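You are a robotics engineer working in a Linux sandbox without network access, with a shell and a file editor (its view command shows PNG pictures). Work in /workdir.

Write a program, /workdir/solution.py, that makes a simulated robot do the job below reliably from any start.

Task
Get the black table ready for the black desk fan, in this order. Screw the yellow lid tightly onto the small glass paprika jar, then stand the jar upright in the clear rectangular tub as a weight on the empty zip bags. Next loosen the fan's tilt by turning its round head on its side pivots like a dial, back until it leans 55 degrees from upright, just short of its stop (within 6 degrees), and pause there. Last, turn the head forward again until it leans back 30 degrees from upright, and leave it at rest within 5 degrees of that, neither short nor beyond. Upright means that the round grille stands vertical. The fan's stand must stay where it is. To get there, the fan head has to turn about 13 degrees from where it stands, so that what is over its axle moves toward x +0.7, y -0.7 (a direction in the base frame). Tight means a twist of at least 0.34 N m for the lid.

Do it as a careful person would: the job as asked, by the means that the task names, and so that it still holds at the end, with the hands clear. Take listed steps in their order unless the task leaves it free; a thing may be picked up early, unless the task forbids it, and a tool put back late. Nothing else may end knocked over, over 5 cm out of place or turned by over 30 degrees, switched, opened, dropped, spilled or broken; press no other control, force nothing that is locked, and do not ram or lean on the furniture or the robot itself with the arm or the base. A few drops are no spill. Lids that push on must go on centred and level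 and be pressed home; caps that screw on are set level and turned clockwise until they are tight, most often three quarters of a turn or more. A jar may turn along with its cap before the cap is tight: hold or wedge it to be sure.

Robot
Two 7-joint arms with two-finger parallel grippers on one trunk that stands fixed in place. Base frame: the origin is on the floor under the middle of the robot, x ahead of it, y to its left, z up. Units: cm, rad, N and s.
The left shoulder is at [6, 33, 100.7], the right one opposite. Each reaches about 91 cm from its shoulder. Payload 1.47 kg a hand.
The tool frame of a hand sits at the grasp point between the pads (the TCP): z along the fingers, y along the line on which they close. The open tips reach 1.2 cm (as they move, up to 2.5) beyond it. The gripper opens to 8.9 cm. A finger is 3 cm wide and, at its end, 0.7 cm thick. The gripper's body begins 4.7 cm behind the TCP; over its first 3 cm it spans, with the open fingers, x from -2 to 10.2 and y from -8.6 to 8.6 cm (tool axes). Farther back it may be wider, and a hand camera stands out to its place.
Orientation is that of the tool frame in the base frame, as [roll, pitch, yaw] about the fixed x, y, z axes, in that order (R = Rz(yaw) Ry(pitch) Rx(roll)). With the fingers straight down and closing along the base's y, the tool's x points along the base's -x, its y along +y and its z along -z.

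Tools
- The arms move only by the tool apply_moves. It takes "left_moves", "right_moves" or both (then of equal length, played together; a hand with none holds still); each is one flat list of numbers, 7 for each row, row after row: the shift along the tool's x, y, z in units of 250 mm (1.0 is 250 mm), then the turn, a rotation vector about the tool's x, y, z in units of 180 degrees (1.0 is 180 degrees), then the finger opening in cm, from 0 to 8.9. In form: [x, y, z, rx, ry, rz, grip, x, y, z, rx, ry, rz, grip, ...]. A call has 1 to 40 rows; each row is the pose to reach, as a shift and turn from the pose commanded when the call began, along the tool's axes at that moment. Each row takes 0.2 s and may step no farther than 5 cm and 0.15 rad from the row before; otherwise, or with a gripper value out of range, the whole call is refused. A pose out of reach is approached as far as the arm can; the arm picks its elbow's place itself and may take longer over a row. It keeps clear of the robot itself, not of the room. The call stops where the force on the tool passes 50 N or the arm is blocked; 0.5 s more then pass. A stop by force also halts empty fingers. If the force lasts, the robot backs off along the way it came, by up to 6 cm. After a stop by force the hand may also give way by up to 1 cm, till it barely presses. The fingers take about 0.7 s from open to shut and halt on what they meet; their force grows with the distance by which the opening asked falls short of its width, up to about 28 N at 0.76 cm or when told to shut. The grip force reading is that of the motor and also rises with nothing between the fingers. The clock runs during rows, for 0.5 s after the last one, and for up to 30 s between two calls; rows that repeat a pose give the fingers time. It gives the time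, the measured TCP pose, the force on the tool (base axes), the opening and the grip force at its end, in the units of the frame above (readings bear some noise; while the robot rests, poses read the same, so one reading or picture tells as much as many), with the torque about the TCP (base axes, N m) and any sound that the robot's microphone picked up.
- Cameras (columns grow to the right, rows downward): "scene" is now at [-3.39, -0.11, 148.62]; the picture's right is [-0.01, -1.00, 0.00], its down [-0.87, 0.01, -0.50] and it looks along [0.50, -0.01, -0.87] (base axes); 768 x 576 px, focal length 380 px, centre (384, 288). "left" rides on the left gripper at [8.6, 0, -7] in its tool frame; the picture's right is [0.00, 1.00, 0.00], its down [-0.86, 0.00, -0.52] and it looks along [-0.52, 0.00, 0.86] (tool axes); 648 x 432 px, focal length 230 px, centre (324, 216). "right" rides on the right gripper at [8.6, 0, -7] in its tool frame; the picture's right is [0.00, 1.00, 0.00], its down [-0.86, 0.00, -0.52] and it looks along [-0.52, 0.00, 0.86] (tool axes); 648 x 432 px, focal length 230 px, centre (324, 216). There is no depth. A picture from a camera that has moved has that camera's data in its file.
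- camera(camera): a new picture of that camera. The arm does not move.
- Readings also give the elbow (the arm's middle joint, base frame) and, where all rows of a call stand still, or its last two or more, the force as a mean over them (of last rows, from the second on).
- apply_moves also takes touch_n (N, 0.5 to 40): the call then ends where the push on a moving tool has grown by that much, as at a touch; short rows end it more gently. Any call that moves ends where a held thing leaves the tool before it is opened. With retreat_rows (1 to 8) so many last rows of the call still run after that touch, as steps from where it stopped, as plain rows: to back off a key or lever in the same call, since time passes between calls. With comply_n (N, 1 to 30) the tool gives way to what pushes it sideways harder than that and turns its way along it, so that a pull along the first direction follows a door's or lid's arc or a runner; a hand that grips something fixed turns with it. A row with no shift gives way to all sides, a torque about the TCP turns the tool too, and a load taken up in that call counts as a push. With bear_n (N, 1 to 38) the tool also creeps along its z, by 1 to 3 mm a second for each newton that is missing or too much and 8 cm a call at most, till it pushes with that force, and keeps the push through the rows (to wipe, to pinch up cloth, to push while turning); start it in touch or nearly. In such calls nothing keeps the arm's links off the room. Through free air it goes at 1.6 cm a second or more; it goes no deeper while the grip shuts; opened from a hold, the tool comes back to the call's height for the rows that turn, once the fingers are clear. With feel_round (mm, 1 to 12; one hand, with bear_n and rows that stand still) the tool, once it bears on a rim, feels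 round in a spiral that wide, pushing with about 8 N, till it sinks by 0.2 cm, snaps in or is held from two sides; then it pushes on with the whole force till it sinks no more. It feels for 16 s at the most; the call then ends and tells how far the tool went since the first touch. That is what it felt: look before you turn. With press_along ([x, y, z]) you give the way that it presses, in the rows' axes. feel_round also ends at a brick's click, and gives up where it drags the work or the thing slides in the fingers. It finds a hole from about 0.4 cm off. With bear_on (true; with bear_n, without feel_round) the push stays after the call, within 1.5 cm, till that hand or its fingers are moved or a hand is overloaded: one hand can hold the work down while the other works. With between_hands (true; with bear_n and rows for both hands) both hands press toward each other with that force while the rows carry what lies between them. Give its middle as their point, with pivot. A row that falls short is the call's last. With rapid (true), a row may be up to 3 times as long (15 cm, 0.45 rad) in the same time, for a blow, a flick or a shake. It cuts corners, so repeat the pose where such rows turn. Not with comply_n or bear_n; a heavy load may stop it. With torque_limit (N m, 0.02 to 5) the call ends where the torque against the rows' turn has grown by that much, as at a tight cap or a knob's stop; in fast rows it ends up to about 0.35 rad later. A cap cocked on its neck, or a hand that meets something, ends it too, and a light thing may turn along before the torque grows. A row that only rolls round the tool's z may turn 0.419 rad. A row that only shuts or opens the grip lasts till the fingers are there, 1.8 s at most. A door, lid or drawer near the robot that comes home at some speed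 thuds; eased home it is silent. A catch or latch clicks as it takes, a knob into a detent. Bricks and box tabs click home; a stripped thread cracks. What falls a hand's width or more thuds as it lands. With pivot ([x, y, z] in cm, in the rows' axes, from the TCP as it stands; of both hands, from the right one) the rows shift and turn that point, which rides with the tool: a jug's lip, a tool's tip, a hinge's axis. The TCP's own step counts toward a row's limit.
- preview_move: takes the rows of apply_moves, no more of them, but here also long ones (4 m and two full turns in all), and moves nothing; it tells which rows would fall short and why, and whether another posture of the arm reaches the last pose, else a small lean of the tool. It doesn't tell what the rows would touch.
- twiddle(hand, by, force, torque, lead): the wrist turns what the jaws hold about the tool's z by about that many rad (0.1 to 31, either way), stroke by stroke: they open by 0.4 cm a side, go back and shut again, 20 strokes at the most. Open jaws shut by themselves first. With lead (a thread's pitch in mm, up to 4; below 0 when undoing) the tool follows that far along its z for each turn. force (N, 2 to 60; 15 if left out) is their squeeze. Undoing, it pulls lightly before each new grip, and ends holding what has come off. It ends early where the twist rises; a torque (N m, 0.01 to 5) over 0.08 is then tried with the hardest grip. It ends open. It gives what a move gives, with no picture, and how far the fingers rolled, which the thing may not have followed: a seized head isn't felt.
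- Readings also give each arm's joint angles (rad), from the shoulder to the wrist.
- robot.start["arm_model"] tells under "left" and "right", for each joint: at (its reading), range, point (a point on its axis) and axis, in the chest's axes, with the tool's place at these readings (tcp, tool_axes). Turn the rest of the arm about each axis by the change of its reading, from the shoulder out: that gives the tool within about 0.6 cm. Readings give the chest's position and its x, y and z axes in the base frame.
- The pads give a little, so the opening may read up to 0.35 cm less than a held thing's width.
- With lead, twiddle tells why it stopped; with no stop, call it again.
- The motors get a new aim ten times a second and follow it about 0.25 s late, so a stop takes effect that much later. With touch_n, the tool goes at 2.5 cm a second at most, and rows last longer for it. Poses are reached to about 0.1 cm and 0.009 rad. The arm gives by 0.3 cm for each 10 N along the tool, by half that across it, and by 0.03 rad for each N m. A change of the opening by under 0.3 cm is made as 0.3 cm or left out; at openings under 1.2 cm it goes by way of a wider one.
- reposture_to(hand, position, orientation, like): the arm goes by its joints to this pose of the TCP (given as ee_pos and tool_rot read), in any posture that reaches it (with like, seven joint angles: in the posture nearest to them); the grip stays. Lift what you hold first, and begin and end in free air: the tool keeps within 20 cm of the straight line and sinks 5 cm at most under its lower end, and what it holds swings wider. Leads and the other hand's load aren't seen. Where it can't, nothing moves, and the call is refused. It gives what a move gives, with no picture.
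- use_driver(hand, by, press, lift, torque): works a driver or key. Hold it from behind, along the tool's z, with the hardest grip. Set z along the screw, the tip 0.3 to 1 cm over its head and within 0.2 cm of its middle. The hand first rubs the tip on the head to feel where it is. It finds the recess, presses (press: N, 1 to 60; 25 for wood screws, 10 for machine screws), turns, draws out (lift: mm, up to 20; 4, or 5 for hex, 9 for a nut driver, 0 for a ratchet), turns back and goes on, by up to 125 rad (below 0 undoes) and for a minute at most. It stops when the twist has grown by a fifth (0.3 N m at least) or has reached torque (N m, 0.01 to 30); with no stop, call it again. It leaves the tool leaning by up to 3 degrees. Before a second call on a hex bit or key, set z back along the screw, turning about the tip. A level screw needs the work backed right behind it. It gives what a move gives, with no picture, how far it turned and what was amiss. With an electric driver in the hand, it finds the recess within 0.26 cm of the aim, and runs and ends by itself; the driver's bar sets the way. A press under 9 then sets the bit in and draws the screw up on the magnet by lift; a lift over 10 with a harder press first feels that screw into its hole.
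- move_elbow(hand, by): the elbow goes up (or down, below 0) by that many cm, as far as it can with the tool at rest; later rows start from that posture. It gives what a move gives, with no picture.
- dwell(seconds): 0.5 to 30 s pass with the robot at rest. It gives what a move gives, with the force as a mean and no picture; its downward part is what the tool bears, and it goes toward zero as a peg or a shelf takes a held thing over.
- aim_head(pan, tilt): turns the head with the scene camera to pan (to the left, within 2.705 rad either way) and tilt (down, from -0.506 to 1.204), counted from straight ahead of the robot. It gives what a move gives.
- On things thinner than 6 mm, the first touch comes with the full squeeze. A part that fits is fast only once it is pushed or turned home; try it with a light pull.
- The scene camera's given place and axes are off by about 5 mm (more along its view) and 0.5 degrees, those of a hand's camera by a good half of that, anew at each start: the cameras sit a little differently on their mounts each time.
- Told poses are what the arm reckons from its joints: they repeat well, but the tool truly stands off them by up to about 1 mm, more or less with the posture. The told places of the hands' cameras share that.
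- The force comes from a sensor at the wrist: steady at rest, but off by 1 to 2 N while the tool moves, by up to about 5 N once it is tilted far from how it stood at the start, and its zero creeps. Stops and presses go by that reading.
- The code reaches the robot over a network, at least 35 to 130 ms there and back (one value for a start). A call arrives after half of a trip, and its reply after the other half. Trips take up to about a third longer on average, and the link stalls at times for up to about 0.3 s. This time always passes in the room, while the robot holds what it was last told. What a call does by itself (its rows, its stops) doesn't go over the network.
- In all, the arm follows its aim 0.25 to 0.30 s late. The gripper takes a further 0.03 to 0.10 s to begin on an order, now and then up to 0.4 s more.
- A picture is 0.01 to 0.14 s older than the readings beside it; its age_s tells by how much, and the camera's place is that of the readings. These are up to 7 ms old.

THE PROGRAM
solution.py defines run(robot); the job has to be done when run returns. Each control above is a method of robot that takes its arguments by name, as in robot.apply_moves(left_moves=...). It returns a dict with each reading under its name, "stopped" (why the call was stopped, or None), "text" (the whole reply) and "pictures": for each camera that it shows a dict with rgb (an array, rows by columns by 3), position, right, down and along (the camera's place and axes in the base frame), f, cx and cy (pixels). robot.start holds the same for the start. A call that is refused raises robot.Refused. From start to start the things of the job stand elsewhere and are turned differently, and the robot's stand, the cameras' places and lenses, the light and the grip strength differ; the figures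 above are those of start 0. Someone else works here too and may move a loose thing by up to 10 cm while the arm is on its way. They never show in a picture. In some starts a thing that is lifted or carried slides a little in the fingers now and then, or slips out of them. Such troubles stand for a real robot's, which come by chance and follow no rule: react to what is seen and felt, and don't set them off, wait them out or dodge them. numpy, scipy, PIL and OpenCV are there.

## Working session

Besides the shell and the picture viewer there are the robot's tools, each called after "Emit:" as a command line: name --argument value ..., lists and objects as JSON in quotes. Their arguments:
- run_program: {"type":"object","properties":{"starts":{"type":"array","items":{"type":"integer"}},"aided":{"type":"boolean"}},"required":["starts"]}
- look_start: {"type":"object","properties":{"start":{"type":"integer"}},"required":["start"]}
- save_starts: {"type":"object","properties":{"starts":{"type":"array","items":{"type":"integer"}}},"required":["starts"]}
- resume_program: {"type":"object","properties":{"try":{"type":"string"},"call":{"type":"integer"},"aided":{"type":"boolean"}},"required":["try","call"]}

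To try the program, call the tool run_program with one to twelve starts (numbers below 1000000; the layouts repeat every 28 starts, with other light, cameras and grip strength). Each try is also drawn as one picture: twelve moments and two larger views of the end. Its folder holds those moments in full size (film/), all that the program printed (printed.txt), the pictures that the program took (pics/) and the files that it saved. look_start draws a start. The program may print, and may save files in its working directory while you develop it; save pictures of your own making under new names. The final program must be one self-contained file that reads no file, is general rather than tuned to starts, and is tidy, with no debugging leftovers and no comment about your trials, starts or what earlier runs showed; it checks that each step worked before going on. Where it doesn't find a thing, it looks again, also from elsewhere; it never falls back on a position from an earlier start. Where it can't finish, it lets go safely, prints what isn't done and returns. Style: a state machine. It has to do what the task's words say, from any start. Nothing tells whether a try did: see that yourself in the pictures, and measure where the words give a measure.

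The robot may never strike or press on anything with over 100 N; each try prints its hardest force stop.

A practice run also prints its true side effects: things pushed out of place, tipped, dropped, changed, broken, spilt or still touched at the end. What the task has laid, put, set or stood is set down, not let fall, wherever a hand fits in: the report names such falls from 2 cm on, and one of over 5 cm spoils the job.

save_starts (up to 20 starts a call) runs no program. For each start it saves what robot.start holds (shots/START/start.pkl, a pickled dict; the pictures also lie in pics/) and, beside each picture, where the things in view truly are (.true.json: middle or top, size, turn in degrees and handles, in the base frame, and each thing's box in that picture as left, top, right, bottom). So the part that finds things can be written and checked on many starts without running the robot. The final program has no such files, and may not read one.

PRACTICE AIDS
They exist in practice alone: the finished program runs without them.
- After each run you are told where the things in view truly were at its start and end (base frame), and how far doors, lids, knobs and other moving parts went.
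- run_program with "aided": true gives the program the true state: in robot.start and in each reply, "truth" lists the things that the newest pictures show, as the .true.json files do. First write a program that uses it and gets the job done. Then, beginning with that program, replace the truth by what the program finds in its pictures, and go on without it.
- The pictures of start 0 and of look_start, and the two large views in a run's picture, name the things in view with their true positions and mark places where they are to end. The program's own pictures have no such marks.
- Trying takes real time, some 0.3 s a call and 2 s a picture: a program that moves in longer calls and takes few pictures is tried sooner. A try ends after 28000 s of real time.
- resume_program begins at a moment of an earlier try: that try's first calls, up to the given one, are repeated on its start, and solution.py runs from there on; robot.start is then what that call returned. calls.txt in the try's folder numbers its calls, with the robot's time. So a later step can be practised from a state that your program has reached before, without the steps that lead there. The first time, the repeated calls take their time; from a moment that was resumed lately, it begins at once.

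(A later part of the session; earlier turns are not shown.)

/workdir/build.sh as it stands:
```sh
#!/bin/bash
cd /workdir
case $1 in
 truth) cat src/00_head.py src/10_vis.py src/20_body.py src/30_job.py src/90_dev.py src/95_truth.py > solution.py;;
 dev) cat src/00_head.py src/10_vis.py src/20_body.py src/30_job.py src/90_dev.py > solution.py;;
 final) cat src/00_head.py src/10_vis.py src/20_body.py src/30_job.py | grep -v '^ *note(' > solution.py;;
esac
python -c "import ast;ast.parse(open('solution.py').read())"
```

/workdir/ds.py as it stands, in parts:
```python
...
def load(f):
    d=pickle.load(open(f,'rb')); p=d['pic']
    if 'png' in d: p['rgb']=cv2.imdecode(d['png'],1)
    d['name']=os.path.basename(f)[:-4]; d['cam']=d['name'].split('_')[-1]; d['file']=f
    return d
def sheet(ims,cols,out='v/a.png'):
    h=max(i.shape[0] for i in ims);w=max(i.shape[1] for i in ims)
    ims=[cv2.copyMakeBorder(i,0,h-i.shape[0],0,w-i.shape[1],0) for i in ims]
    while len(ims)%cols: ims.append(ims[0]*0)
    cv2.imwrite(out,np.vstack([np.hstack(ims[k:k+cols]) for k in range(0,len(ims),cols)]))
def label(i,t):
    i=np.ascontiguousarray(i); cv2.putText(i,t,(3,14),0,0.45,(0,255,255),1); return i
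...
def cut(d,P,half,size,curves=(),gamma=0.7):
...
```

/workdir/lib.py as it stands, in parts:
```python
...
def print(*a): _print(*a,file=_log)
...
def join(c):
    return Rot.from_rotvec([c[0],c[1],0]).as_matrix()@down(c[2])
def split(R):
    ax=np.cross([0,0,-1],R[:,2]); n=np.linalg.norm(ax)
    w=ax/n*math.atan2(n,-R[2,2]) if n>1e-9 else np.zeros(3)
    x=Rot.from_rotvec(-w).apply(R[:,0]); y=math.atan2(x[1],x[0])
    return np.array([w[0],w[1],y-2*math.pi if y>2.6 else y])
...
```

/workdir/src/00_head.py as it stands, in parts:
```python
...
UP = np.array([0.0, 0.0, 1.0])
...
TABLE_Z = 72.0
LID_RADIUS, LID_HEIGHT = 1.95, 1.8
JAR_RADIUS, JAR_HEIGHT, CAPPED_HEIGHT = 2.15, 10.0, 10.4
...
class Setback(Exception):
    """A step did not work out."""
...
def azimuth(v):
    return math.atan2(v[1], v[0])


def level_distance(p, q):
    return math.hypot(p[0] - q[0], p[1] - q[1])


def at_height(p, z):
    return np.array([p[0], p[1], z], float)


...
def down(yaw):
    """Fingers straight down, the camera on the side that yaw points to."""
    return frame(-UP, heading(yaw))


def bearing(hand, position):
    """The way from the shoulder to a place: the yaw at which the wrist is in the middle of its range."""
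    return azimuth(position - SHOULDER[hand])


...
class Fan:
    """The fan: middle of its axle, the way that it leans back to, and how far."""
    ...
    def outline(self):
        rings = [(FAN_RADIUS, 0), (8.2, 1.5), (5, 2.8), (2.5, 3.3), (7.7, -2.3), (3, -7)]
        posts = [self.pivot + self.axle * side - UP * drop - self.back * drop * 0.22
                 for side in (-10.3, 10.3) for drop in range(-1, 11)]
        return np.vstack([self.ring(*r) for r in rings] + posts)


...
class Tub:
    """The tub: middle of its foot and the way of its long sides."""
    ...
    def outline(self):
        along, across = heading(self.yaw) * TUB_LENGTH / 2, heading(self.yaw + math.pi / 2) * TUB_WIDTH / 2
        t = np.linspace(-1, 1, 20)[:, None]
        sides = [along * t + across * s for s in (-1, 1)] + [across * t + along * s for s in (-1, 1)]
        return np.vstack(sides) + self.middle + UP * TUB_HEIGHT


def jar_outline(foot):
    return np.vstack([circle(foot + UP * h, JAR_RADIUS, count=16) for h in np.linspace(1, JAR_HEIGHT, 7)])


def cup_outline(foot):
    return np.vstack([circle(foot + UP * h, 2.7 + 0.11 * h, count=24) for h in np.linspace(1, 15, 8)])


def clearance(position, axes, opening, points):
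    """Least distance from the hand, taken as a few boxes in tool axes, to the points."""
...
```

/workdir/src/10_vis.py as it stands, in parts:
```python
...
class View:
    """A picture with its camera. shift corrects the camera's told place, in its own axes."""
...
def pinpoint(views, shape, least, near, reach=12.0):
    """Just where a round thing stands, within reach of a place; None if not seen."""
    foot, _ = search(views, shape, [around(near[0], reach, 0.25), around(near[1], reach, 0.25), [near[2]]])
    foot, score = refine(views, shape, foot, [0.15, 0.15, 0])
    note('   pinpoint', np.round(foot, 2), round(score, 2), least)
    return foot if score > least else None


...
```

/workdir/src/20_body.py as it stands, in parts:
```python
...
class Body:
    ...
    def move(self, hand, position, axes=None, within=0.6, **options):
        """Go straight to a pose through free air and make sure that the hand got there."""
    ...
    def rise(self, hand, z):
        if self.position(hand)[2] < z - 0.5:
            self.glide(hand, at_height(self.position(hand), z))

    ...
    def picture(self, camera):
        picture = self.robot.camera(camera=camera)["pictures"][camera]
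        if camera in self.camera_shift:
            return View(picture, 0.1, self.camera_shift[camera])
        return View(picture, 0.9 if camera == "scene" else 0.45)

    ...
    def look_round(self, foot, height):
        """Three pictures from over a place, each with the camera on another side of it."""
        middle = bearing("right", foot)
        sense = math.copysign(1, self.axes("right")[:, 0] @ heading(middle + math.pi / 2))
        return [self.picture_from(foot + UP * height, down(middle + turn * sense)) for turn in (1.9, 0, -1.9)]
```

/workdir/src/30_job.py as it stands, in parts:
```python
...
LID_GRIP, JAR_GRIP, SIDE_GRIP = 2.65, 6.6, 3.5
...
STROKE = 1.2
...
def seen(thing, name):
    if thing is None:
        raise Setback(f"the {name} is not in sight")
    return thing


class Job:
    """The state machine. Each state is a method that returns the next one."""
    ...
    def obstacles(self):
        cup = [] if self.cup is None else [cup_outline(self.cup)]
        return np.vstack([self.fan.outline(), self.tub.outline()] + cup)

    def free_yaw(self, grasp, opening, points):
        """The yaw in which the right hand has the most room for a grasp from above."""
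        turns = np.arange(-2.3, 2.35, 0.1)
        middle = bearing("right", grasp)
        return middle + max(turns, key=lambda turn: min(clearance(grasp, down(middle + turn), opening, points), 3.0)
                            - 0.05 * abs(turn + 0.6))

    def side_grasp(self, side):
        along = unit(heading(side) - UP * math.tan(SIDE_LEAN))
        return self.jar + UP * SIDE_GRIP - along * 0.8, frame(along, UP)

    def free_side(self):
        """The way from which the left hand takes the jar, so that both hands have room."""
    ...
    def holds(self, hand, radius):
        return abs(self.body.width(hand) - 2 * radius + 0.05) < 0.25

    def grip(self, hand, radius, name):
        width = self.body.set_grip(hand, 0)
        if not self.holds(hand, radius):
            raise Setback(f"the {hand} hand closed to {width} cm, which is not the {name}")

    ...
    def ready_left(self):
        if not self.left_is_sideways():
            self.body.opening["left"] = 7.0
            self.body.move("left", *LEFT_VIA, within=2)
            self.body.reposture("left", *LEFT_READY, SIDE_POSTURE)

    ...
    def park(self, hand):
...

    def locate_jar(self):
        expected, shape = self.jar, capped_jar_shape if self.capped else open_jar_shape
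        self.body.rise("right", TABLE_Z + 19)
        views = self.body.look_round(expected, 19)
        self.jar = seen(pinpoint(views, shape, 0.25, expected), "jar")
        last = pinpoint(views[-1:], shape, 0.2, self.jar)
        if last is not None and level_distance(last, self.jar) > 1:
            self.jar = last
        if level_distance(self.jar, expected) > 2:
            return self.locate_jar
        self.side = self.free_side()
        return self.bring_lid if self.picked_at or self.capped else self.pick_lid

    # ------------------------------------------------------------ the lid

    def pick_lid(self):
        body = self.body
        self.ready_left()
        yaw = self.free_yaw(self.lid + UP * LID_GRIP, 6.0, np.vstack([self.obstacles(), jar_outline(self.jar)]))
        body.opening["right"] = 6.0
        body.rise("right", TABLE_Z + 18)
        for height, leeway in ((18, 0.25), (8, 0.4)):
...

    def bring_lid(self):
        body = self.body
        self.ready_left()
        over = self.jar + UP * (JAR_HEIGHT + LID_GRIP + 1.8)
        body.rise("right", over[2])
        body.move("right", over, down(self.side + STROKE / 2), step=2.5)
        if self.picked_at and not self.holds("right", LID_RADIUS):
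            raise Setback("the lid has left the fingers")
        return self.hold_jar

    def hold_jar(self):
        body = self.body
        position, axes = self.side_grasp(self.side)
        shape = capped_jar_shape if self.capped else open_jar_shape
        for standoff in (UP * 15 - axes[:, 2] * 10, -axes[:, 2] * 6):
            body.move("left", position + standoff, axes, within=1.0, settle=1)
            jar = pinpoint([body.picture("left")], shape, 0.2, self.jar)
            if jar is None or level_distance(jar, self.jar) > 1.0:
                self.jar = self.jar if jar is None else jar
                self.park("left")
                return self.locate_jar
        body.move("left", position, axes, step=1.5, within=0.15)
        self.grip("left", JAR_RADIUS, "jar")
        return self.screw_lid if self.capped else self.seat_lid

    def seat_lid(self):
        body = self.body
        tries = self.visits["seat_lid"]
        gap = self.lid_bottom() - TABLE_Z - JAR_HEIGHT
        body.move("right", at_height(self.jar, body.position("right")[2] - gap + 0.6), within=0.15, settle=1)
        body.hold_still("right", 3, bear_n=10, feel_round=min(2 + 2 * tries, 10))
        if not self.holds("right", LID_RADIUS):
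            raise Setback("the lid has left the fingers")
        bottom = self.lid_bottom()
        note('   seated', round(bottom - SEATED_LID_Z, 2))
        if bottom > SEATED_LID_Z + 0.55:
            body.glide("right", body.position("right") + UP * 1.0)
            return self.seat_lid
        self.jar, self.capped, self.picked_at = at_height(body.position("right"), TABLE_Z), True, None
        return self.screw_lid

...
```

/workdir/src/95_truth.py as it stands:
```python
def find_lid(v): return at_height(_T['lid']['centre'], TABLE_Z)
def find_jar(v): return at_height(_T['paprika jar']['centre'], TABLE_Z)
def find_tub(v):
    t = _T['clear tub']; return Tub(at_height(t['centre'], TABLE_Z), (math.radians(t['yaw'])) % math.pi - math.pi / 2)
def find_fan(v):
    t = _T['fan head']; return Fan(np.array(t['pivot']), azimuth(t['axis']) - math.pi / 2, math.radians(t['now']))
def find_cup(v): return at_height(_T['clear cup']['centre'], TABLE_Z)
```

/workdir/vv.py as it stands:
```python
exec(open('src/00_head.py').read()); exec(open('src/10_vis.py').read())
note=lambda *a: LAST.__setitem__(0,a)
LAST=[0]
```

View /workdir/runs/018_start18/film.png

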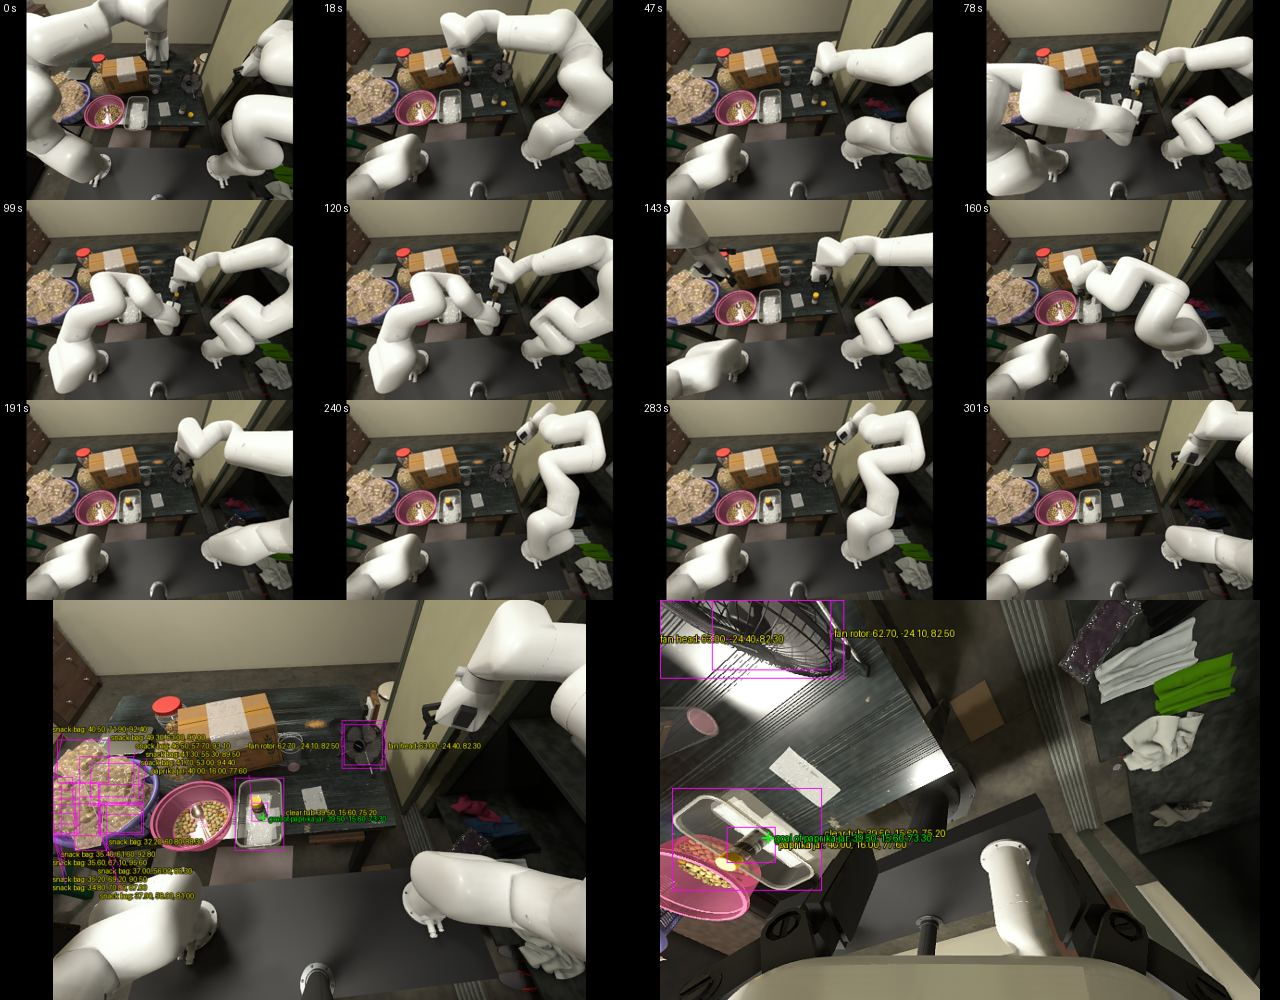

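```bash
cd /workdir; ./build.sh final && grep -c 'note\|truth' solution.py; wc -l solution.py; cat > clr.py <<'E'
import json,glob
exec(open('src/00_head.py').read()); exec(open('src/10_vis.py').read()); exec(open('src/20_body.py').read()); exec(open('src/30_job.py').read())
L=[]
def note(*a): L.append(a)
class R: start={}
for s in range(28):
    T={}
    for k in (s,s+28):
      for f in glob.glob('shots/%d/pics/*.true.json'%k):
        d=json.load(open(f)); d=d if isinstance(d,list) else d.get('things',d)
        for t in d: T.setdefault(t['name'],t)
    if 'paprika jar' not in T or 'fan head' not in T: print(s,'missing',[n for n in('paprika jar','fan head') if n not in T]); continue
    j=Job(R); t=T['fan head']; j.fan=Fan(np.array(t['pivot']),azimuth(t['axis'])-math.pi/2,0.733); sh=j.fan.pivot-[62.66,-24.03,82.6]
    j.cup=np.array([62.7,3.6,72])+sh; t=T.get('clear tub',{'centre':np.array([39.5,15.6,0])+sh,'yaw':-89}); j.tub=Tub(at_height(t['centre'],72),math.radians(t['yaw'])%math.pi-math.pi/2)
    j.jar=at_height(T['paprika jar']['centre'],72); lid=np.array([40,-23,72])+sh
    j.free_side(); pts=np.vstack([j.obstacles(),jar_outline(j.jar)]); y=j.free_yaw(lid+UP*2.65,6,pts); y2=j.free_yaw(j.jar+UP*6.6,6.5,j.obstacles())
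    print(s,np.round(sh[:2]),'jar',j.jar[:2],'tub',np.round(j.tub.middle-sh,0)[:2],L[-1][1:],'lid room %.1f'%clearance(lid+UP*2.65,down(y),6,pts),'jar room %.1f'%clearance(j.jar+UP*6.6,down(y2),6.5,j.obstacles()))
E
python clr.py | sed 's/np.float64//g'
```

```text
0
961 solution.py
0 [0. 0.] jar [ 44.4 -13.2] tub [41. 12.] ((-0.18), (0.7), 3.0) lid room 3.4 jar room 5.2
1 [-5.  0.] jar [ 43.1 -11.5] tub [40. 16.] ((-0.33), (0.55), 3.0) lid room 4.0 jar room 4.0
2 [-0. 10.] jar [ 46.3 -10.6] tub [40. 16.] ((-0.27), (0.55), 3.0) lid room 0.7 jar room 3.1
3 [-0.  5.] jar [ 47.1 -16.3] tub [40. 16.] ((0.12), (1.0), (2.8)) lid room 0.7 jar room 3.6
4 [-0.  0.] jar [56.  -5.1] tub [40. 16.] ((0.3), (0.95), (-0.5)) lid room 4.5 jar room 1.1
5 [-0.  5.] jar [ 48.6 -23.2] tub [43. 12.] ((-0.47), (0.45), (0.7)) lid room 3.1 jar room 1.9
6 [0. 5.] jar [37.2 -9.2] tub [39. 16.] ((-0.38), (0.55), 3.0) lid room 2.7 jar room 10.5
7 [-5.  0.] jar [ 42.1 -27.1] tub [39. 16.] ((-0.53), (0.5), (1.6)) lid room 1.7 jar room 3.2
8 [-0. 10.] jar [36.3 -6.2] tub [40. 16.] ((-0.36), (0.55), 3.0) lid room 1.2 jar room 10.3
9 [-5.  0.] jar [ 43.4 -28.3] tub [39. 16.] ((-0.47), (0.55), (0.9)) lid room 3.0 jar room 1.7
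10 [-0.  5.] jar [ 37.8 -23.7] tub [40. 16.] ((-0.51), (0.55), 3.0) lid room 0.7 jar room 6.4
11 [-0.  0.] jar [ 39.9 -16.7] tub [40. 16.] ((-0.42), (0.55), 3.0) lid room 0.7 jar room 7.1
12 [-0.  5.] jar [ 40.6 -10.5] tub [41. 10.] ((-0.35), (0.55), 3.0) lid room 1.1 jar room 7.1
13 [-0.  5.] jar [ 37.3 -25.7] tub [40. 16.] ((-0.53), (0.55), 3.0) lid room 1.7 jar room 6.9
14 [5. 5.] jar [ 46.3 -10.9] tub [41. 12.] ((-0.28), (0.55), 3.0) lid room 0.9 jar room 6.4
15 [-0. 10.] jar [39.5 -2.4] tub [40. 16.] ((-0.26), (0.55), 3.0) lid room 3.3 jar room 9.9
16 [ 0. 10.] jar [ 47.2 -18.4] tub [39. 16.] ((-0.45), (0.45), (1.4)) lid room 2.5 jar room 3.5
17 [-0.  5.] jar [56.1  0.1] tub [40. 11.] ((0.47), (1.05), (-0.1)) lid room 4.9 jar room 0.6
18 [-0.  0.] jar [ 42.5 -16.7] tub [40. 16.] ((-0.39), (0.55), 3.0) lid room 0.7 jar room 5.2
19 [5. 5.] jar [ 51.2 -22.3] tub [40. 16.] ((-0.24), (0.65), (2.2)) lid room 1.2 jar room 3.4
20 [-5. 10.] jar [ 32.1 -19.4] tub [41. 11.] ((-0.56), (0.55), 3.0) lid room 0.8 jar room 7.5
21 [-5. 10.] jar [ 36.5 -19.2] tub [40. 16.] ((-0.49), (0.55), 3.0) lid room 0.7 jar room 3.3
22 [-0.  5.] jar [ 48.7 -17. ] tub [40. 16.] ((0.14), (1.0), (1.7)) lid room 1.1 jar room 3.1
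23 [5. 5.] jar [ 42.  -24.9] tub [39. 16.] ((-0.46), (0.55), 3.0) lid room 1.1 jar room 7.4
24 [5. 0.] jar [ 40.6 -10.8] tub [41. 11.] ((0.1), (1.0), 3.0) lid room 4.4 jar room 4.6
25 [5. 0.] jar [ 47.3 -16.3] tub [40. 16.] ((-0.32), (0.55), 3.0) lid room 0.8 jar room 5.5
26 [-0.  5.] jar [ 34.4 -24.6] tub [42. 13.] ((-0.56), (0.55), 3.0) lid room 2.1 jar room 9.8
27 [-5.  5.] jar [ 43.1 -11.4] tub [40. 16.] ((-0.32), (0.55), 3.0) lid room 2.2 jar room 3.1
```

Emit:
run_program --starts '[101]'

```text
start 101: the program ran to its end; ended at 245 s after 116 calls; force stops 0; side effects: none; picture: runs/019_start101/film.png
truly, at the start (base frame, cm): paprika jar middle [56.1, 0.1, 77.0], turned 119.0 degrees; clear tub middle [40.2, 15.6, 75.2], turned -91.0 degrees; fan head middle [62.9, -19.3, 82.2], turned to 42.0 degrees (shut 0.0, open 60.0); lid middle [40.0, -18.0, 72.9], turned -90.0 degrees; box front flap middle [66.2, 30.1, 92.7], turned to -0.0 degrees (shut 0.0, open 170.0); zip bag middle [39.8, 15.5, 72.6]; clear cup middle [62.7, 8.6, 79.5], turned -90.0 degrees; zip bag middle [37.1, 15.1, 72.5]; zip bag middle [40.3, 16.8, 72.7]; zip bag middle [35.3, 16.8, 72.6]; zip bag middle [35.2, 16.4, 72.4]; fan rotor middle [62.7, -19.1, 82.5], turned to -0.0 degrees (shut 0.0, open 360.0); zip bag middle [44.1, 17.0, 72.5]; zip bag middle [45.4, 1.3, 72.1]; zip bag middle [44.9, 17.2, 72.4]; glove pack middle [68.3, 30.2, 92.2], its own corners [[59.0, 34.7, 86.6], [62.0, 22.1, 86.6], [81.7, 26.7, 93.1], [78.8, 39.4, 93.1]], 84% lying open
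truly, at the end (base frame, cm): paprika jar middle [56.1, 0.1, 77.0], turned 119.0 degrees; clear tub middle [40.2, 15.6, 75.2], turned -91.0 degrees; fan head middle [62.9, -19.3, 82.2], turned to 42.0 degrees (shut 0.0, open 60.0); snack bag middle [41.7, 58.0, 94.4], turned 88.0 degrees; snack bag middle [35.4, 66.6, 92.8], turned -65.0 degrees; snack bag middle [35.6, 72.1, 95.6], turned -20.0 degrees; snack bag middle [32.2, 65.8, 88.3], turned 90.0 degrees; snack bag middle [41.3, 60.3, 89.5], turned -34.0 degrees; snack bag middle [37.0, 61.0, 86.3], turned 144.0 degrees; snack bag middle [46.5, 62.7, 93.1], turned -115.0 degrees; snack bag middle [35.2, 74.2, 90.5], turned -82.0 degrees; snack bag middle [49.3, 68.0, 97.0], turned 47.0 degrees; snack bag middle [37.9, 63.0, 81.0], turned 40.0 degrees; snack bag middle [40.5, 76.9, 92.4], turned 40.0 degrees; snack bag middle [34.8, 75.8, 87.0], turned -14.0 degrees; fan rotor middle [62.7, -19.1, 82.5], turned to -0.0 degrees (shut 0.0, open 360.0)
truly, parts that move: fan head turns from 0 (shut) to 60 (open) degrees: 42 at the start, 42 to 42 on the way, 42 at the end; box front flap turns from 0 (shut) to 170 (open) degrees: -0 at the start, -0 to -0 on the way, -0 at the end; fan rotor turns from 0 (shut) to 360 (open) degrees: -0 at the start, -0 to -0 on the way, -0 at the end
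NOT DONE: the lid is not screwed tight; NOT DONE: the jar does not stand in the tub; NOT DONE: the fan's head has not paused at 55 degrees; NOT DONE: the fan's head is not left at 30 degrees
```

```bash
cd /workdir; cut -c1-90 runs/019_start101/calls.txt | sed -n '1,40p'; ls runs/019_start101/pics | grep png | head -30 | tr '\n' ' '; python - <<'E'
import cv2,glob,ds
F=sorted(glob.glob('/workdir/runs/019_start101/pics/*.png'))
ds.sheet([ds.label(cv2.resize(cv2.imread(f),(400,267),interpolation=cv2.INTER_AREA),f.split('/')[-1]) for f in F[:16]],4)
E
```

```text
1 3.9 s reposture_to
2 7.2 s reposture_to
3 8.3 s aim_head
4 8.4 s camera
5 11.7 s apply_moves
6 11.8 s camera
7 18.6 s apply_moves
8 18.7 s camera
9 21.3 s apply_moves
10 21.4 s camera
11 32.3 s apply_moves
12 32.4 s camera
13 36.2 s apply_moves
14 36.3 s camera
15 40.1 s apply_moves
16 40.2 s camera
17 41.3 s apply_moves
18 43.4 s apply_moves
19 43.5 s camera
20 47.4 s apply_moves
21 47.5 s camera
22 51.3 s apply_moves
23 51.4 s camera
24 54.1 s apply_moves
25 57.7 s reposture_to
26 62.7 s apply_moves
27 62.8 s camera
28 64.3 s apply_moves
29 64.4 s camera
30 67.2 s apply_moves
31 68.7 s apply_moves
32 68.8 s camera
33 70.2 s apply_moves
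34 72.9 s apply_moves
35 75.1 s apply_moves
36 75.2 s camera
37 78.2 s apply_moves
38 82.7 s reposture_to
39 84.7 s reposture_to
40 85.7 s apply_moves
000_left.png 000_right.png 000_scene.png 005_scene.png 007_right.png 010_right.png 012_right.png 015_right.png 017_right.png 020_right.png 023_right.png 026_right.png 028_right.png 034_right.png 036_right.png 040_right.png 045_left.png 053_right.png 055_right.png 058_right.png 060_right.png 063_right.png 065_right.png 072_left.png 079_right.png 082_right.png 084_right.png 086_right.png 089_right.png 091_right.png 
```

View /workdir/v/a.png

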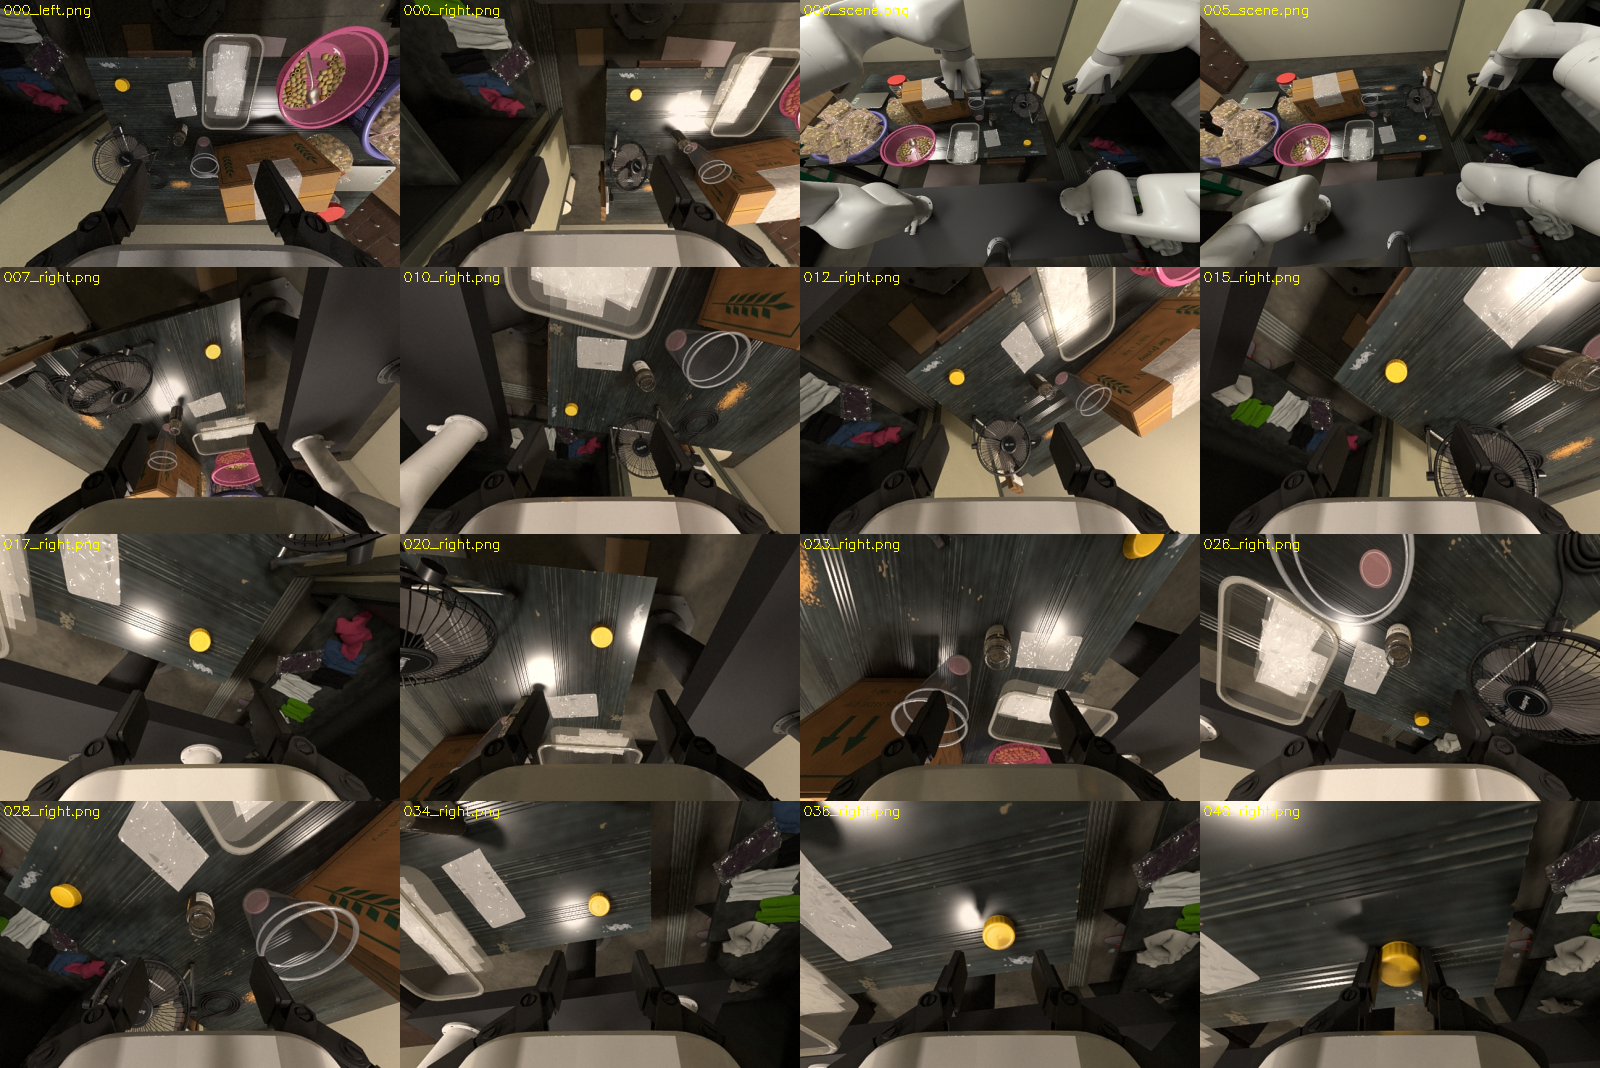

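```bash
cd /workdir; cat >> dd.py <<'E'
def runpic(f):
    import json
    j=json.load(open(f[:-4]+'.json')); j=j.get('camera',j) if 'position' not in j else j
    p={k:np.array(v) for k,v in j.items()}; p['rgb']=cv2.imread(f)[...,::-1]; return {'pic':p,'cam':f[:-4].split('_')[-1],'name':f.split('/')[-1]}
E
python - <<'E'
from dd import *
exec(open('vv.py').read())
ims=[]
for f in sorted(glob.glob('runs/019_start101/pics/*left.png'))[1:3]:
    d=runpic(f); v=View(d['pic'],0.45); j=np.array([56.1,0.1,72])
    print(pinpoint([v],open_jar_shape,0,j),LAST[0][2],pinpoint([v],open_jar_shape,0,j,1),LAST[0][2])
    ims.append(d['pic']['rgb'][...,::-1]); ims.append(ds.cut(d,j+UP*5,9,432))
ds.sheet(ims[:2],2)
E
```

```text
[61.51    2.3275 72.    ] 0.27 [57.01   0.335 72.   ] 0.24
[61.69  2.35 72.  ] 0.3 [57.025  0.335 72.   ] 0.25
```

View /workdir/v/a.png

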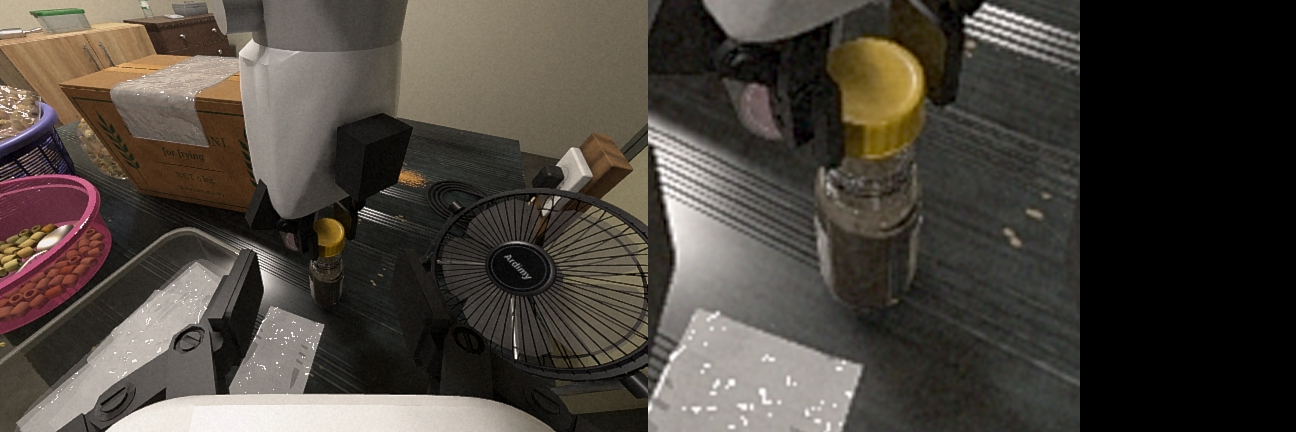

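```bash
cd /workdir; cat >> clr.py <<'E'
    if s in (4,17,5,9):
        st=bearing('left',j.jar); ys=np.arange(-1.4,1.5,0.2)
        print('   psi ',' '.join('%4.1f'%y for y in ys))
        for nm,pts in (('cup',cup_outline(j.cup)),('fan',j.fan.outline())): print('   '+nm,' ',' '.join('%4.1f'%clearance(j.jar+UP*11,down(y),5.4,pts) for y in ys))
        print('   left',' '.join('%.2f:%.1f'%(st+d,min(clearance(p-a[:,2]*b,a,7.0,j.obstacles()) for b in (0,4,8) for p,a in [j.side_grasp(st+d)])) for d in np.arange(0.35,1.2,0.1)))
E
python clr.py | grep -B1 '^   ' | sed 's/np.float64//g'; grep -h '^side\|T clear cup' runs/015_start{3,4,17}/log.txt
```

```text
4 [-0.  0.] jar [56.  -5.1] tub [40. 16.] ((0.3), (0.95), (-0.5)) lid room 4.5 jar room 1.1
   psi  -1.4 -1.2 -1.0 -0.8 -0.6 -0.4 -0.2 -0.0  0.2  0.4  0.6  0.8  1.0  1.2  1.4
   cup    1.2  0.1 -0.6 -1.0 -1.0 -0.9 -0.5  0.4  0.7  0.7  0.7  0.7  0.7  0.7  0.7
   fan    6.1  6.7  6.8  6.3  6.1  6.7  7.6  7.8  7.6  7.8  7.6  7.6  8.1  8.6  9.4
   left -0.30:0.3 -0.20:1.7 -0.10:2.5 -0.00:2.8 0.10:3.1 0.20:3.4 0.30:3.9 0.40:4.4 0.50:4.8
5 [-0.  5.] jar [ 48.6 -23.2] tub [43. 12.] ((-0.47), (0.45), (0.7)) lid room 3.1 jar room 1.9
   psi  -1.4 -1.2 -1.0 -0.8 -0.6 -0.4 -0.2 -0.0  0.2  0.4  0.6  0.8  1.0  1.2  1.4
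   cup   24.6 23.9 23.1 22.7 22.6 22.8 22.6 22.7 21.5 20.2 19.5 19.3 19.8 20.2 19.6
   fan    1.1  1.8  1.8  1.7  0.3  0.9  1.0  1.0  0.5  1.2  1.1  2.0  1.5  0.9  1.0
   left -0.57:2.4 -0.47:2.7 -0.37:3.1 -0.27:3.6 -0.17:4.0 -0.07:3.9 0.03:3.7 0.13:3.5 0.23:3.2
--
9 [-5.  0.] jar [ 43.4 -28.3] tub [39. 16.] ((-0.47), (0.55), (0.9)) lid room 3.0 jar room 1.7
   psi  -1.4 -1.2 -1.0 -0.8 -0.6 -0.4 -0.2 -0.0  0.2  0.4  0.6  0.8  1.0  1.2  1.4
   cup   24.8 24.1 23.3 22.9 22.8 23.0 22.8 22.9 21.7 20.4 19.7 19.6 20.1 20.4 19.8
   fan    1.2  2.1  2.0  1.9  0.6  1.1  1.1  1.1  0.7  1.4  1.2  2.0  1.7  1.1  1.2
   left -0.67:2.5 -0.57:2.6 -0.47:3.0 -0.37:3.4 -0.27:3.8 -0.17:4.3 -0.07:4.2 0.03:4.0 0.13:3.8
--
17 [-0.  5.] jar [56.1  0.1] tub [40. 11.] ((0.47), (1.05), (-0.1)) lid room 4.9 jar room 0.6
   psi  -1.4 -1.2 -1.0 -0.8 -0.6 -0.4 -0.2 -0.0  0.2  0.4  0.6  0.8  1.0  1.2  1.4
   cup    1.0 -0.0 -0.8 -1.2 -1.2 -0.9 -0.5  0.3  0.7  0.7  0.7  0.7  0.7  0.7  0.7
   fan    6.2  6.8  6.9  6.4  6.2  6.9  7.7  7.9  7.7  7.9  7.7  7.8  8.2  8.7  9.6
   left -0.23:-1.9 -0.13:-1.6 -0.03:-0.6 0.07:-0.0 0.17:0.3 0.27:0.8 0.37:1.3 0.47:1.8 0.57:2.5
side -0.32585856925234535 0.55 7.012250650463429
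side -0.10113697692765578 0.55 3.657162787061399
side 0.46893851588951285 1.0499999999999998 2.1084571333227724
```

```bash
cd /workdir; python - <<'E'
s=open('src/30_job.py').read()
a=s.index('    def locate_jar'); b=s.index('    # ------------------------------------------------------------ the lid')
s=s[:a]+'''    def jar_shape(self):
        return capped_jar_shape if self.capped else open_jar_shape

    def locate_jar(self):
        expected = self.jar
        self.body.rise("right", TABLE_Z + 19)
        self.jar = seen(pinpoint(self.body.look_round(expected, 19), self.jar_shape(), 0.25, expected), "jar")
        if level_distance(self.jar, expected) > 2:
            return self.locate_jar
        self.side = self.free_side()
        return self.bring_lid if self.picked_at or self.capped else self.pick_lid

'''+s[b:]
a=s.index('    def bring_lid'); b=s.index('    def seat_lid')
s=s[:a]+'''    def bring_lid(self):
        """The right hand waits over the jar, just so high that its camera sees the mouth."""
        body = self.body
        self.ready_left()
        body.rise("right", TABLE_Z + JAR_HEIGHT + LID_GRIP + 2)
        body.move("right", self.jar + UP * 18, down(self.side + STROKE / 2), step=2.5)
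        return self.hold_jar

    def hold_jar(self):
        body = self.body
        position, axes = self.side_grasp(self.side)
        for standoff in (UP * 15 - axes[:, 2] * 10, -axes[:, 2] * 6):
            body.move("left", position + standoff, axes, within=1.0)
            if self.picked_at and not self.holds("right", LID_RADIUS):
                raise Setback("the lid has left the fingers")
            jar = pinpoint([body.picture("right")], self.jar_shape(), 0.2, self.jar, reach=1.5)
            if jar is None or level_distance(jar, self.jar) > 0.5:
                self.park("left")
                return self.locate_jar
        body.move("left", position, axes, step=1.5, within=0.15)
        self.grip("left", JAR_RADIUS, "jar")
        return self.screw_lid if self.capped else self.seat_lid

'''+s[b:]
open('src/30_job.py','w').write(s)
E
./build.sh dev; cat > rep.py <<'E'
import sys,re,glob,ast,numpy as np
for r in sys.argv[1:]:
    L=open(r+'/log.txt').read().split('\n'); st=[]; mins={}; cur=''; ex=[]
    for l in L:
        if l.startswith('STATE'): cur=l.split()[1]; st.append(cur)
        m=re.match(r'   (pinpoint|spot) .*\] (\S+) (\S+)$',l)
        if m: k=cur[:9]+('S' if m[1]=='spot' else '')+m[3]; mins[k]=min(mins.get(k,9),float(m[2]))
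        m=re.match(r'   (tub|fan) .*\] (\S+)$',l)
        if m: mins[m[1]]=min(mins.get(m[1],9),float(m[2]))
        if l.startswith('SETBACK') or 'Error' in l: ex.append(cur+':'+l[:110])
        if l.startswith('   seated'): ex.append('seat'+l.split()[1])
        if l.startswith('   twists'): t=[float(x) for x in l[11:].strip('[] ').split()]; ex.append('tw%.2f/%d'%(max(t),len(t)))
        if l.startswith('   fan') and cur=='check_fan': ex.append('fan'+l.split(']')[0].split()[-1])
    nom='survey calibrate locate_jar pick_lid bring_lid hold_jar seat_lid screw_lid tighten_lid pick_jar place_jar check_fan tilt_back check_fan pause tilt_forward check_fan finish'.split()
    print(r.split('/')[-1],'nominal' if st==nom else ' '.join(st),'|',' '.join(ex),'|',' '.join('%s=%.2f'%kv for kv in mins.items() if kv[1]<0.36))
E
```

```text
(no output)
```

Emit:
run_program --starts '[101,45,5,4]' --aided true

```text
start 101: the program ran to its end; ended at 307 s after 165 calls; force stops 0; side effects: none; picture: runs/020_start101/film.png
truly, at the start (base frame, cm): paprika jar middle [56.1, 0.1, 77.0], turned 119.0 degrees; clear tub middle [40.2, 15.6, 75.2], turned -91.0 degrees; fan head middle [62.9, -19.3, 82.2], turned to 42.0 degrees (shut 0.0, open 60.0); lid middle [40.0, -18.0, 72.9], turned -90.0 degrees; box front flap middle [66.2, 30.1, 92.7], turned to -0.0 degrees (shut 0.0, open 170.0); zip bag middle [39.8, 15.5, 72.6]; clear cup middle [62.7, 8.6, 79.5], turned -90.0 degrees; zip bag middle [37.1, 15.1, 72.5]; zip bag middle [40.3, 16.8, 72.7]; zip bag middle [35.3, 16.8, 72.6]; zip bag middle [35.2, 16.4, 72.4]; fan rotor middle [62.7, -19.1, 82.5], turned to -0.0 degrees (shut 0.0, open 360.0); zip bag middle [44.1, 17.0, 72.5]; zip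 bag middle [45.4, 1.3, 72.1]; zip bag middle [44.9, 17.2, 72.4]; glove pack middle [68.3, 30.2, 92.2], its own corners [[59.0, 34.7, 86.6], [62.0, 22.1, 86.6], [81.7, 26.7, 93.1], [78.8, 39.4, 93.1]], 84% lying open
truly, at the end (base frame, cm): paprika jar middle [41.1, 16.0, 77.6], turned -143.0 degrees; clear tub middle [40.2, 15.6, 75.2], turned -91.0 degrees; fan head middle [63.0, -19.3, 82.3], turned to 30.2 degrees (shut 0.0, open 60.0); snack bag middle [41.7, 58.0, 94.4], turned 88.0 degrees; snack bag middle [35.4, 66.6, 92.8], turned -65.0 degrees; snack bag middle [35.6, 72.1, 95.6], turned -20.0 degrees; snack bag middle [32.2, 65.8, 88.3], turned 90.0 degrees; snack bag middle [41.3, 60.3, 89.5], turned -34.0 degrees; snack bag middle [37.0, 61.0, 86.3], turned 144.0 degrees; snack bag middle [46.5, 62.7, 93.1], turned -115.0 degrees; snack bag middle [35.2, 74.2, 90.5], turned -82.0 degrees; snack bag middle [49.3, 68.0, 97.0], turned 47.0 degrees; snack bag middle [37.9, 63.0, 81.0], turned 40.0 degrees; snack bag middle [40.5, 76.9, 92.4], turned 40.0 degrees; snack bag middle [34.8, 75.8, 87.0], turned -14.0 degrees; fan rotor middle [62.7, -19.1, 82.5], turned to -0.0 degrees (shut 0.0, open 360.0)
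truly, parts that move: fan head turns from 0 (shut) to 60 (open) degrees: 42 at the start, 30.2 to 54.3 on the way, 30.2 at the end; box front flap turns from 0 (shut) to 170 (open) degrees: -0 at the start, -0 to -0 on the way, -0 at the end; fan rotor turns from 0 (shut) to 360 (open) degrees: -0 at the start, -0 to -0 on the way, -0 at the end; fan switch slides from 0 (shut) to 14 (open) mm: 0 at the start, 0 to 0 on the way, 0 at the end
All done.

start 45: the program ran to its end; ended at 308 s after 163 calls; force stops 0; side effects: none; picture: runs/020_start45/film.png
truly, at the start (base frame, cm): paprika jar middle [56.1, 0.1, 77.0], turned 119.0 degrees; clear tub middle [40.2, 15.6, 75.2], turned -91.0 degrees; fan head middle [62.9, -19.3, 82.2], turned to 42.0 degrees (shut 0.0, open 60.0); clear cup middle [62.7, 8.6, 79.5], turned -90.0 degrees; zip bag middle [45.4, 1.3, 72.1]; box front flap middle [66.2, 30.1, 92.7], turned to -0.0 degrees (shut 0.0, open 170.0); zip bag middle [39.8, 15.5, 72.6]; zip bag middle [44.1, 17.0, 72.5]; zip bag middle [44.9, 17.2, 72.4]; zip bag middle [40.3, 16.8, 72.7]; zip bag middle [37.1, 15.1, 72.5]; glove pack middle [68.3, 30.2, 92.2], its own corners [[59.0, 34.7, 86.6], [62.0, 22.1, 86.6], [81.7, 26.7, 93.1], [78.8, 39.4, 93.1]], 84% lying open; zip bag middle [35.3, 16.8, 72.6]; zip bag middle [35.2, 16.4, 72.4]; fan rotor middle [62.7, -19.1, 82.5], turned to -0.0 degrees (shut 0.0, open 360.0); lid middle [40.0, -18.0, 72.9], turned -90.0 degrees
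truly, at the end (base frame, cm): paprika jar middle [40.9, 16.1, 77.6], turned -140.0 degrees; clear tub middle [40.2, 15.6, 75.2], turned -91.0 degrees; fan head middle [62.9, -19.4, 82.3], turned to 28.5 degrees (shut 0.0, open 60.0); snack bag middle [41.7, 58.0, 94.4], turned 88.0 degrees; snack bag middle [35.4, 66.6, 92.8], turned -65.0 degrees; snack bag middle [35.6, 72.1, 95.6], turned -20.0 degrees; snack bag middle [32.2, 65.8, 88.3], turned 90.0 degrees; snack bag middle [41.3, 60.3, 89.5], turned -34.0 degrees; snack bag middle [37.0, 61.0, 86.3], turned 144.0 degrees; snack bag middle [46.5, 62.7, 93.1], turned -115.0 degrees; snack bag middle [35.2, 74.2, 90.5], turned -82.0 degrees; snack bag middle [49.3, 68.0, 97.0], turned 47.0 degrees; snack bag middle [37.9, 63.0, 81.0], turned 40.0 degrees; snack bag middle [40.5, 76.9, 92.4], turned 40.0 degrees; fan rotor middle [62.6, -19.1, 82.5], turned to -0.0 degrees (shut 0.0, open 360.0); snack bag middle [34.8, 75.8, 87.0], turned -14.0 degrees
truly, parts that move: fan head turns from 0 (shut) to 60 (open) degrees: 42 at the start, 28.5 to 53.7 on the way, 28.5 at the end; box front flap turns from 0 (shut) to 170 (open) degrees: -0 at the start, -0 to -0 on the way, -0 at the end; fan rotor turns from 0 (shut) to 360 (open) degrees: -0 at the start, -0 to -0 on the way, -0 at the end; fan switch slides from 0 (shut) to 14 (open) mm: 0 at the start, 0 to 0 on the way, -0 at the end
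All done.

start 5: the program ran to its end; ended at 315 s after 163 calls; force stops 0; side effects: none; picture: runs/020_start5/film.png
truly, at the start (base frame, cm): paprika jar middle [48.6, -23.2, 77.0], turned -31.0 degrees; clear tub middle [43.0, 17.0, 75.2], turned -91.0 degrees; fan head middle [62.9, -19.3, 82.2], turned to 42.0 degrees (shut 0.0, open 60.0); lid middle [40.0, -18.0, 72.9], turned -90.0 degrees; fan rotor middle [62.7, -19.1, 82.5], turned to -0.0 degrees (shut 0.0, open 360.0); zip bag middle [39.9, 16.5, 72.5]; zip bag middle [38.1, 18.2, 72.6]; zip bag middle [38.0, 17.8, 72.4]; zip bag middle [45.4, 1.3, 72.1]; zip bag middle [42.6, 16.9, 72.6]
truly, at the end (base frame, cm): paprika jar middle [43.4, 15.9, 77.6], turned -169.0 degrees; clear tub middle [43.0, 17.0, 75.2], turned -91.0 degrees; fan head middle [62.9, -19.3, 82.3], turned to 30.4 degrees (shut 0.0, open 60.0); snack bag middle [41.7, 58.0, 94.4], turned 88.0 degrees; snack bag middle [35.4, 66.6, 92.8], turned -65.0 degrees; snack bag middle [35.6, 72.1, 95.6], turned -20.0 degrees; snack bag middle [32.2, 65.8, 88.3], turned 90.0 degrees; snack bag middle [41.3, 60.3, 89.5], turned -34.0 degrees; snack bag middle [37.0, 61.0, 86.3], turned 144.0 degrees; snack bag middle [46.5, 62.7, 93.1], turned -115.0 degrees; snack bag middle [35.2, 74.2, 90.5], turned -82.0 degrees; snack bag middle [49.3, 68.0, 97.0], turned 47.0 degrees; snack bag middle [37.9, 63.0, 81.0], turned 40.0 degrees; snack bag middle [40.5, 76.9, 92.4], turned 40.0 degrees; fan rotor middle [62.7, -19.1, 82.5], turned to -0.0 degrees (shut 0.0, open 360.0); snack bag middle [34.8, 75.8, 87.0], turned -14.0 degrees
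truly, parts that move: fan head turns from 0 (shut) to 60 (open) degrees: 42 at the start, 30.4 to 53.6 on the way, 30.4 at the end; fan rotor turns from 0 (shut) to 360 (open) degrees: -0 at the start, -0 to -0 on the way, -0 at the end; fan switch slides from 0 (shut) to 14 (open) mm: 0 at the start, 0 to 0 on the way, 0 at the end; box front flap turns from 0 (shut) to 170 (open) degrees: -0 at the start, -0 to -0 on the way, -0 at the end
All done.

start 4: the program ran to its end; ended at 338 s after 183 calls; force stops 0; side effects: none; picture: runs/020_start4/film.png
truly, at the start (base frame, cm): paprika jar middle [56.0, -5.1, 77.0], turned 140.0 degrees; clear tub middle [39.5, 15.6, 75.2], turned -89.0 degrees; fan head middle [62.9, -24.3, 82.2], turned to 42.0 degrees (shut 0.0, open 60.0); box front flap middle [66.2, 25.1, 92.7], turned to -0.0 degrees (shut 0.0, open 170.0); clear cup middle [62.7, 3.6, 79.5], turned -90.0 degrees; glove pack middle [68.3, 25.2, 92.2], its own corners [[59.0, 29.7, 86.6], [62.0, 17.1, 86.6], [81.7, 21.7, 93.1], [78.8, 34.4, 93.1]], 84% lying open; zip bag middle [43.3, 17.1, 72.5]; zip bag middle [39.0, 15.5, 72.6]; zip bag middle [44.0, 17.4, 72.4]; zip bag middle [39.5, 16.8, 72.7]; fan rotor middle [62.7, -24.1, 82.5], turned to -0.0 degrees (shut 0.0, open 360.0); lid middle [40.0, -23.0, 72.9], turned -90.0 degrees; zip bag middle [36.4, 15.0, 72.5]; zip bag middle [45.4, -3.7, 72.1]; zip bag middle [34.5, 16.6, 72.6]; zip bag middle [34.4, 16.2, 72.4]
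truly, at the end (base frame, cm): paprika jar middle [39.2, 16.0, 77.6], turned -107.0 degrees; clear tub middle [39.5, 15.6, 75.2], turned -89.0 degrees; fan head middle [63.1, -24.5, 82.3], turned to 28.5 degrees (shut 0.0, open 60.0); snack bag middle [35.4, 61.6, 92.8], turned -65.0 degrees; snack bag middle [41.7, 53.0, 94.4], turned 88.0 degrees; snack bag middle [35.6, 67.1, 95.6], turned -20.0 degrees; snack bag middle [32.2, 60.8, 88.3], turned 90.0 degrees; snack bag middle [41.3, 55.3, 89.5], turned -34.0 degrees; snack bag middle [37.0, 56.0, 86.3], turned 144.0 degrees; snack bag middle [46.5, 57.7, 93.1], turned -115.0 degrees; snack bag middle [35.2, 69.2, 90.5], turned -82.0 degrees; snack bag middle [49.3, 63.0, 97.0], turned 47.0 degrees; snack bag middle [40.5, 71.9, 92.4], turned 40.0 degrees; snack bag middle [34.8, 70.8, 87.0], turned -14.0 degrees; fan rotor middle [62.9, -24.3, 82.5], turned to -0.0 degrees (shut 0.0, open 360.0); snack bag middle [37.9, 58.0, 81.0], turned 40.0 degrees
truly, parts that move: fan head turns from 0 (shut) to 60 (open) degrees: 42 at the start, 26.6 to 54.4 on the way, 28.5 at the end; box front flap turns from 0 (shut) to 170 (open) degrees: -0 at the start, -0 to -0 on the way, -0 at the end; fan rotor turns from 0 (shut) to 360 (open) degrees: -0 at the start, -0 to -0 on the way, -0 at the end; fan switch slides from 0 (shut) to 14 (open) mm: 0 at the start, 0 to 0 on the way, 0 at the end
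All done.
```

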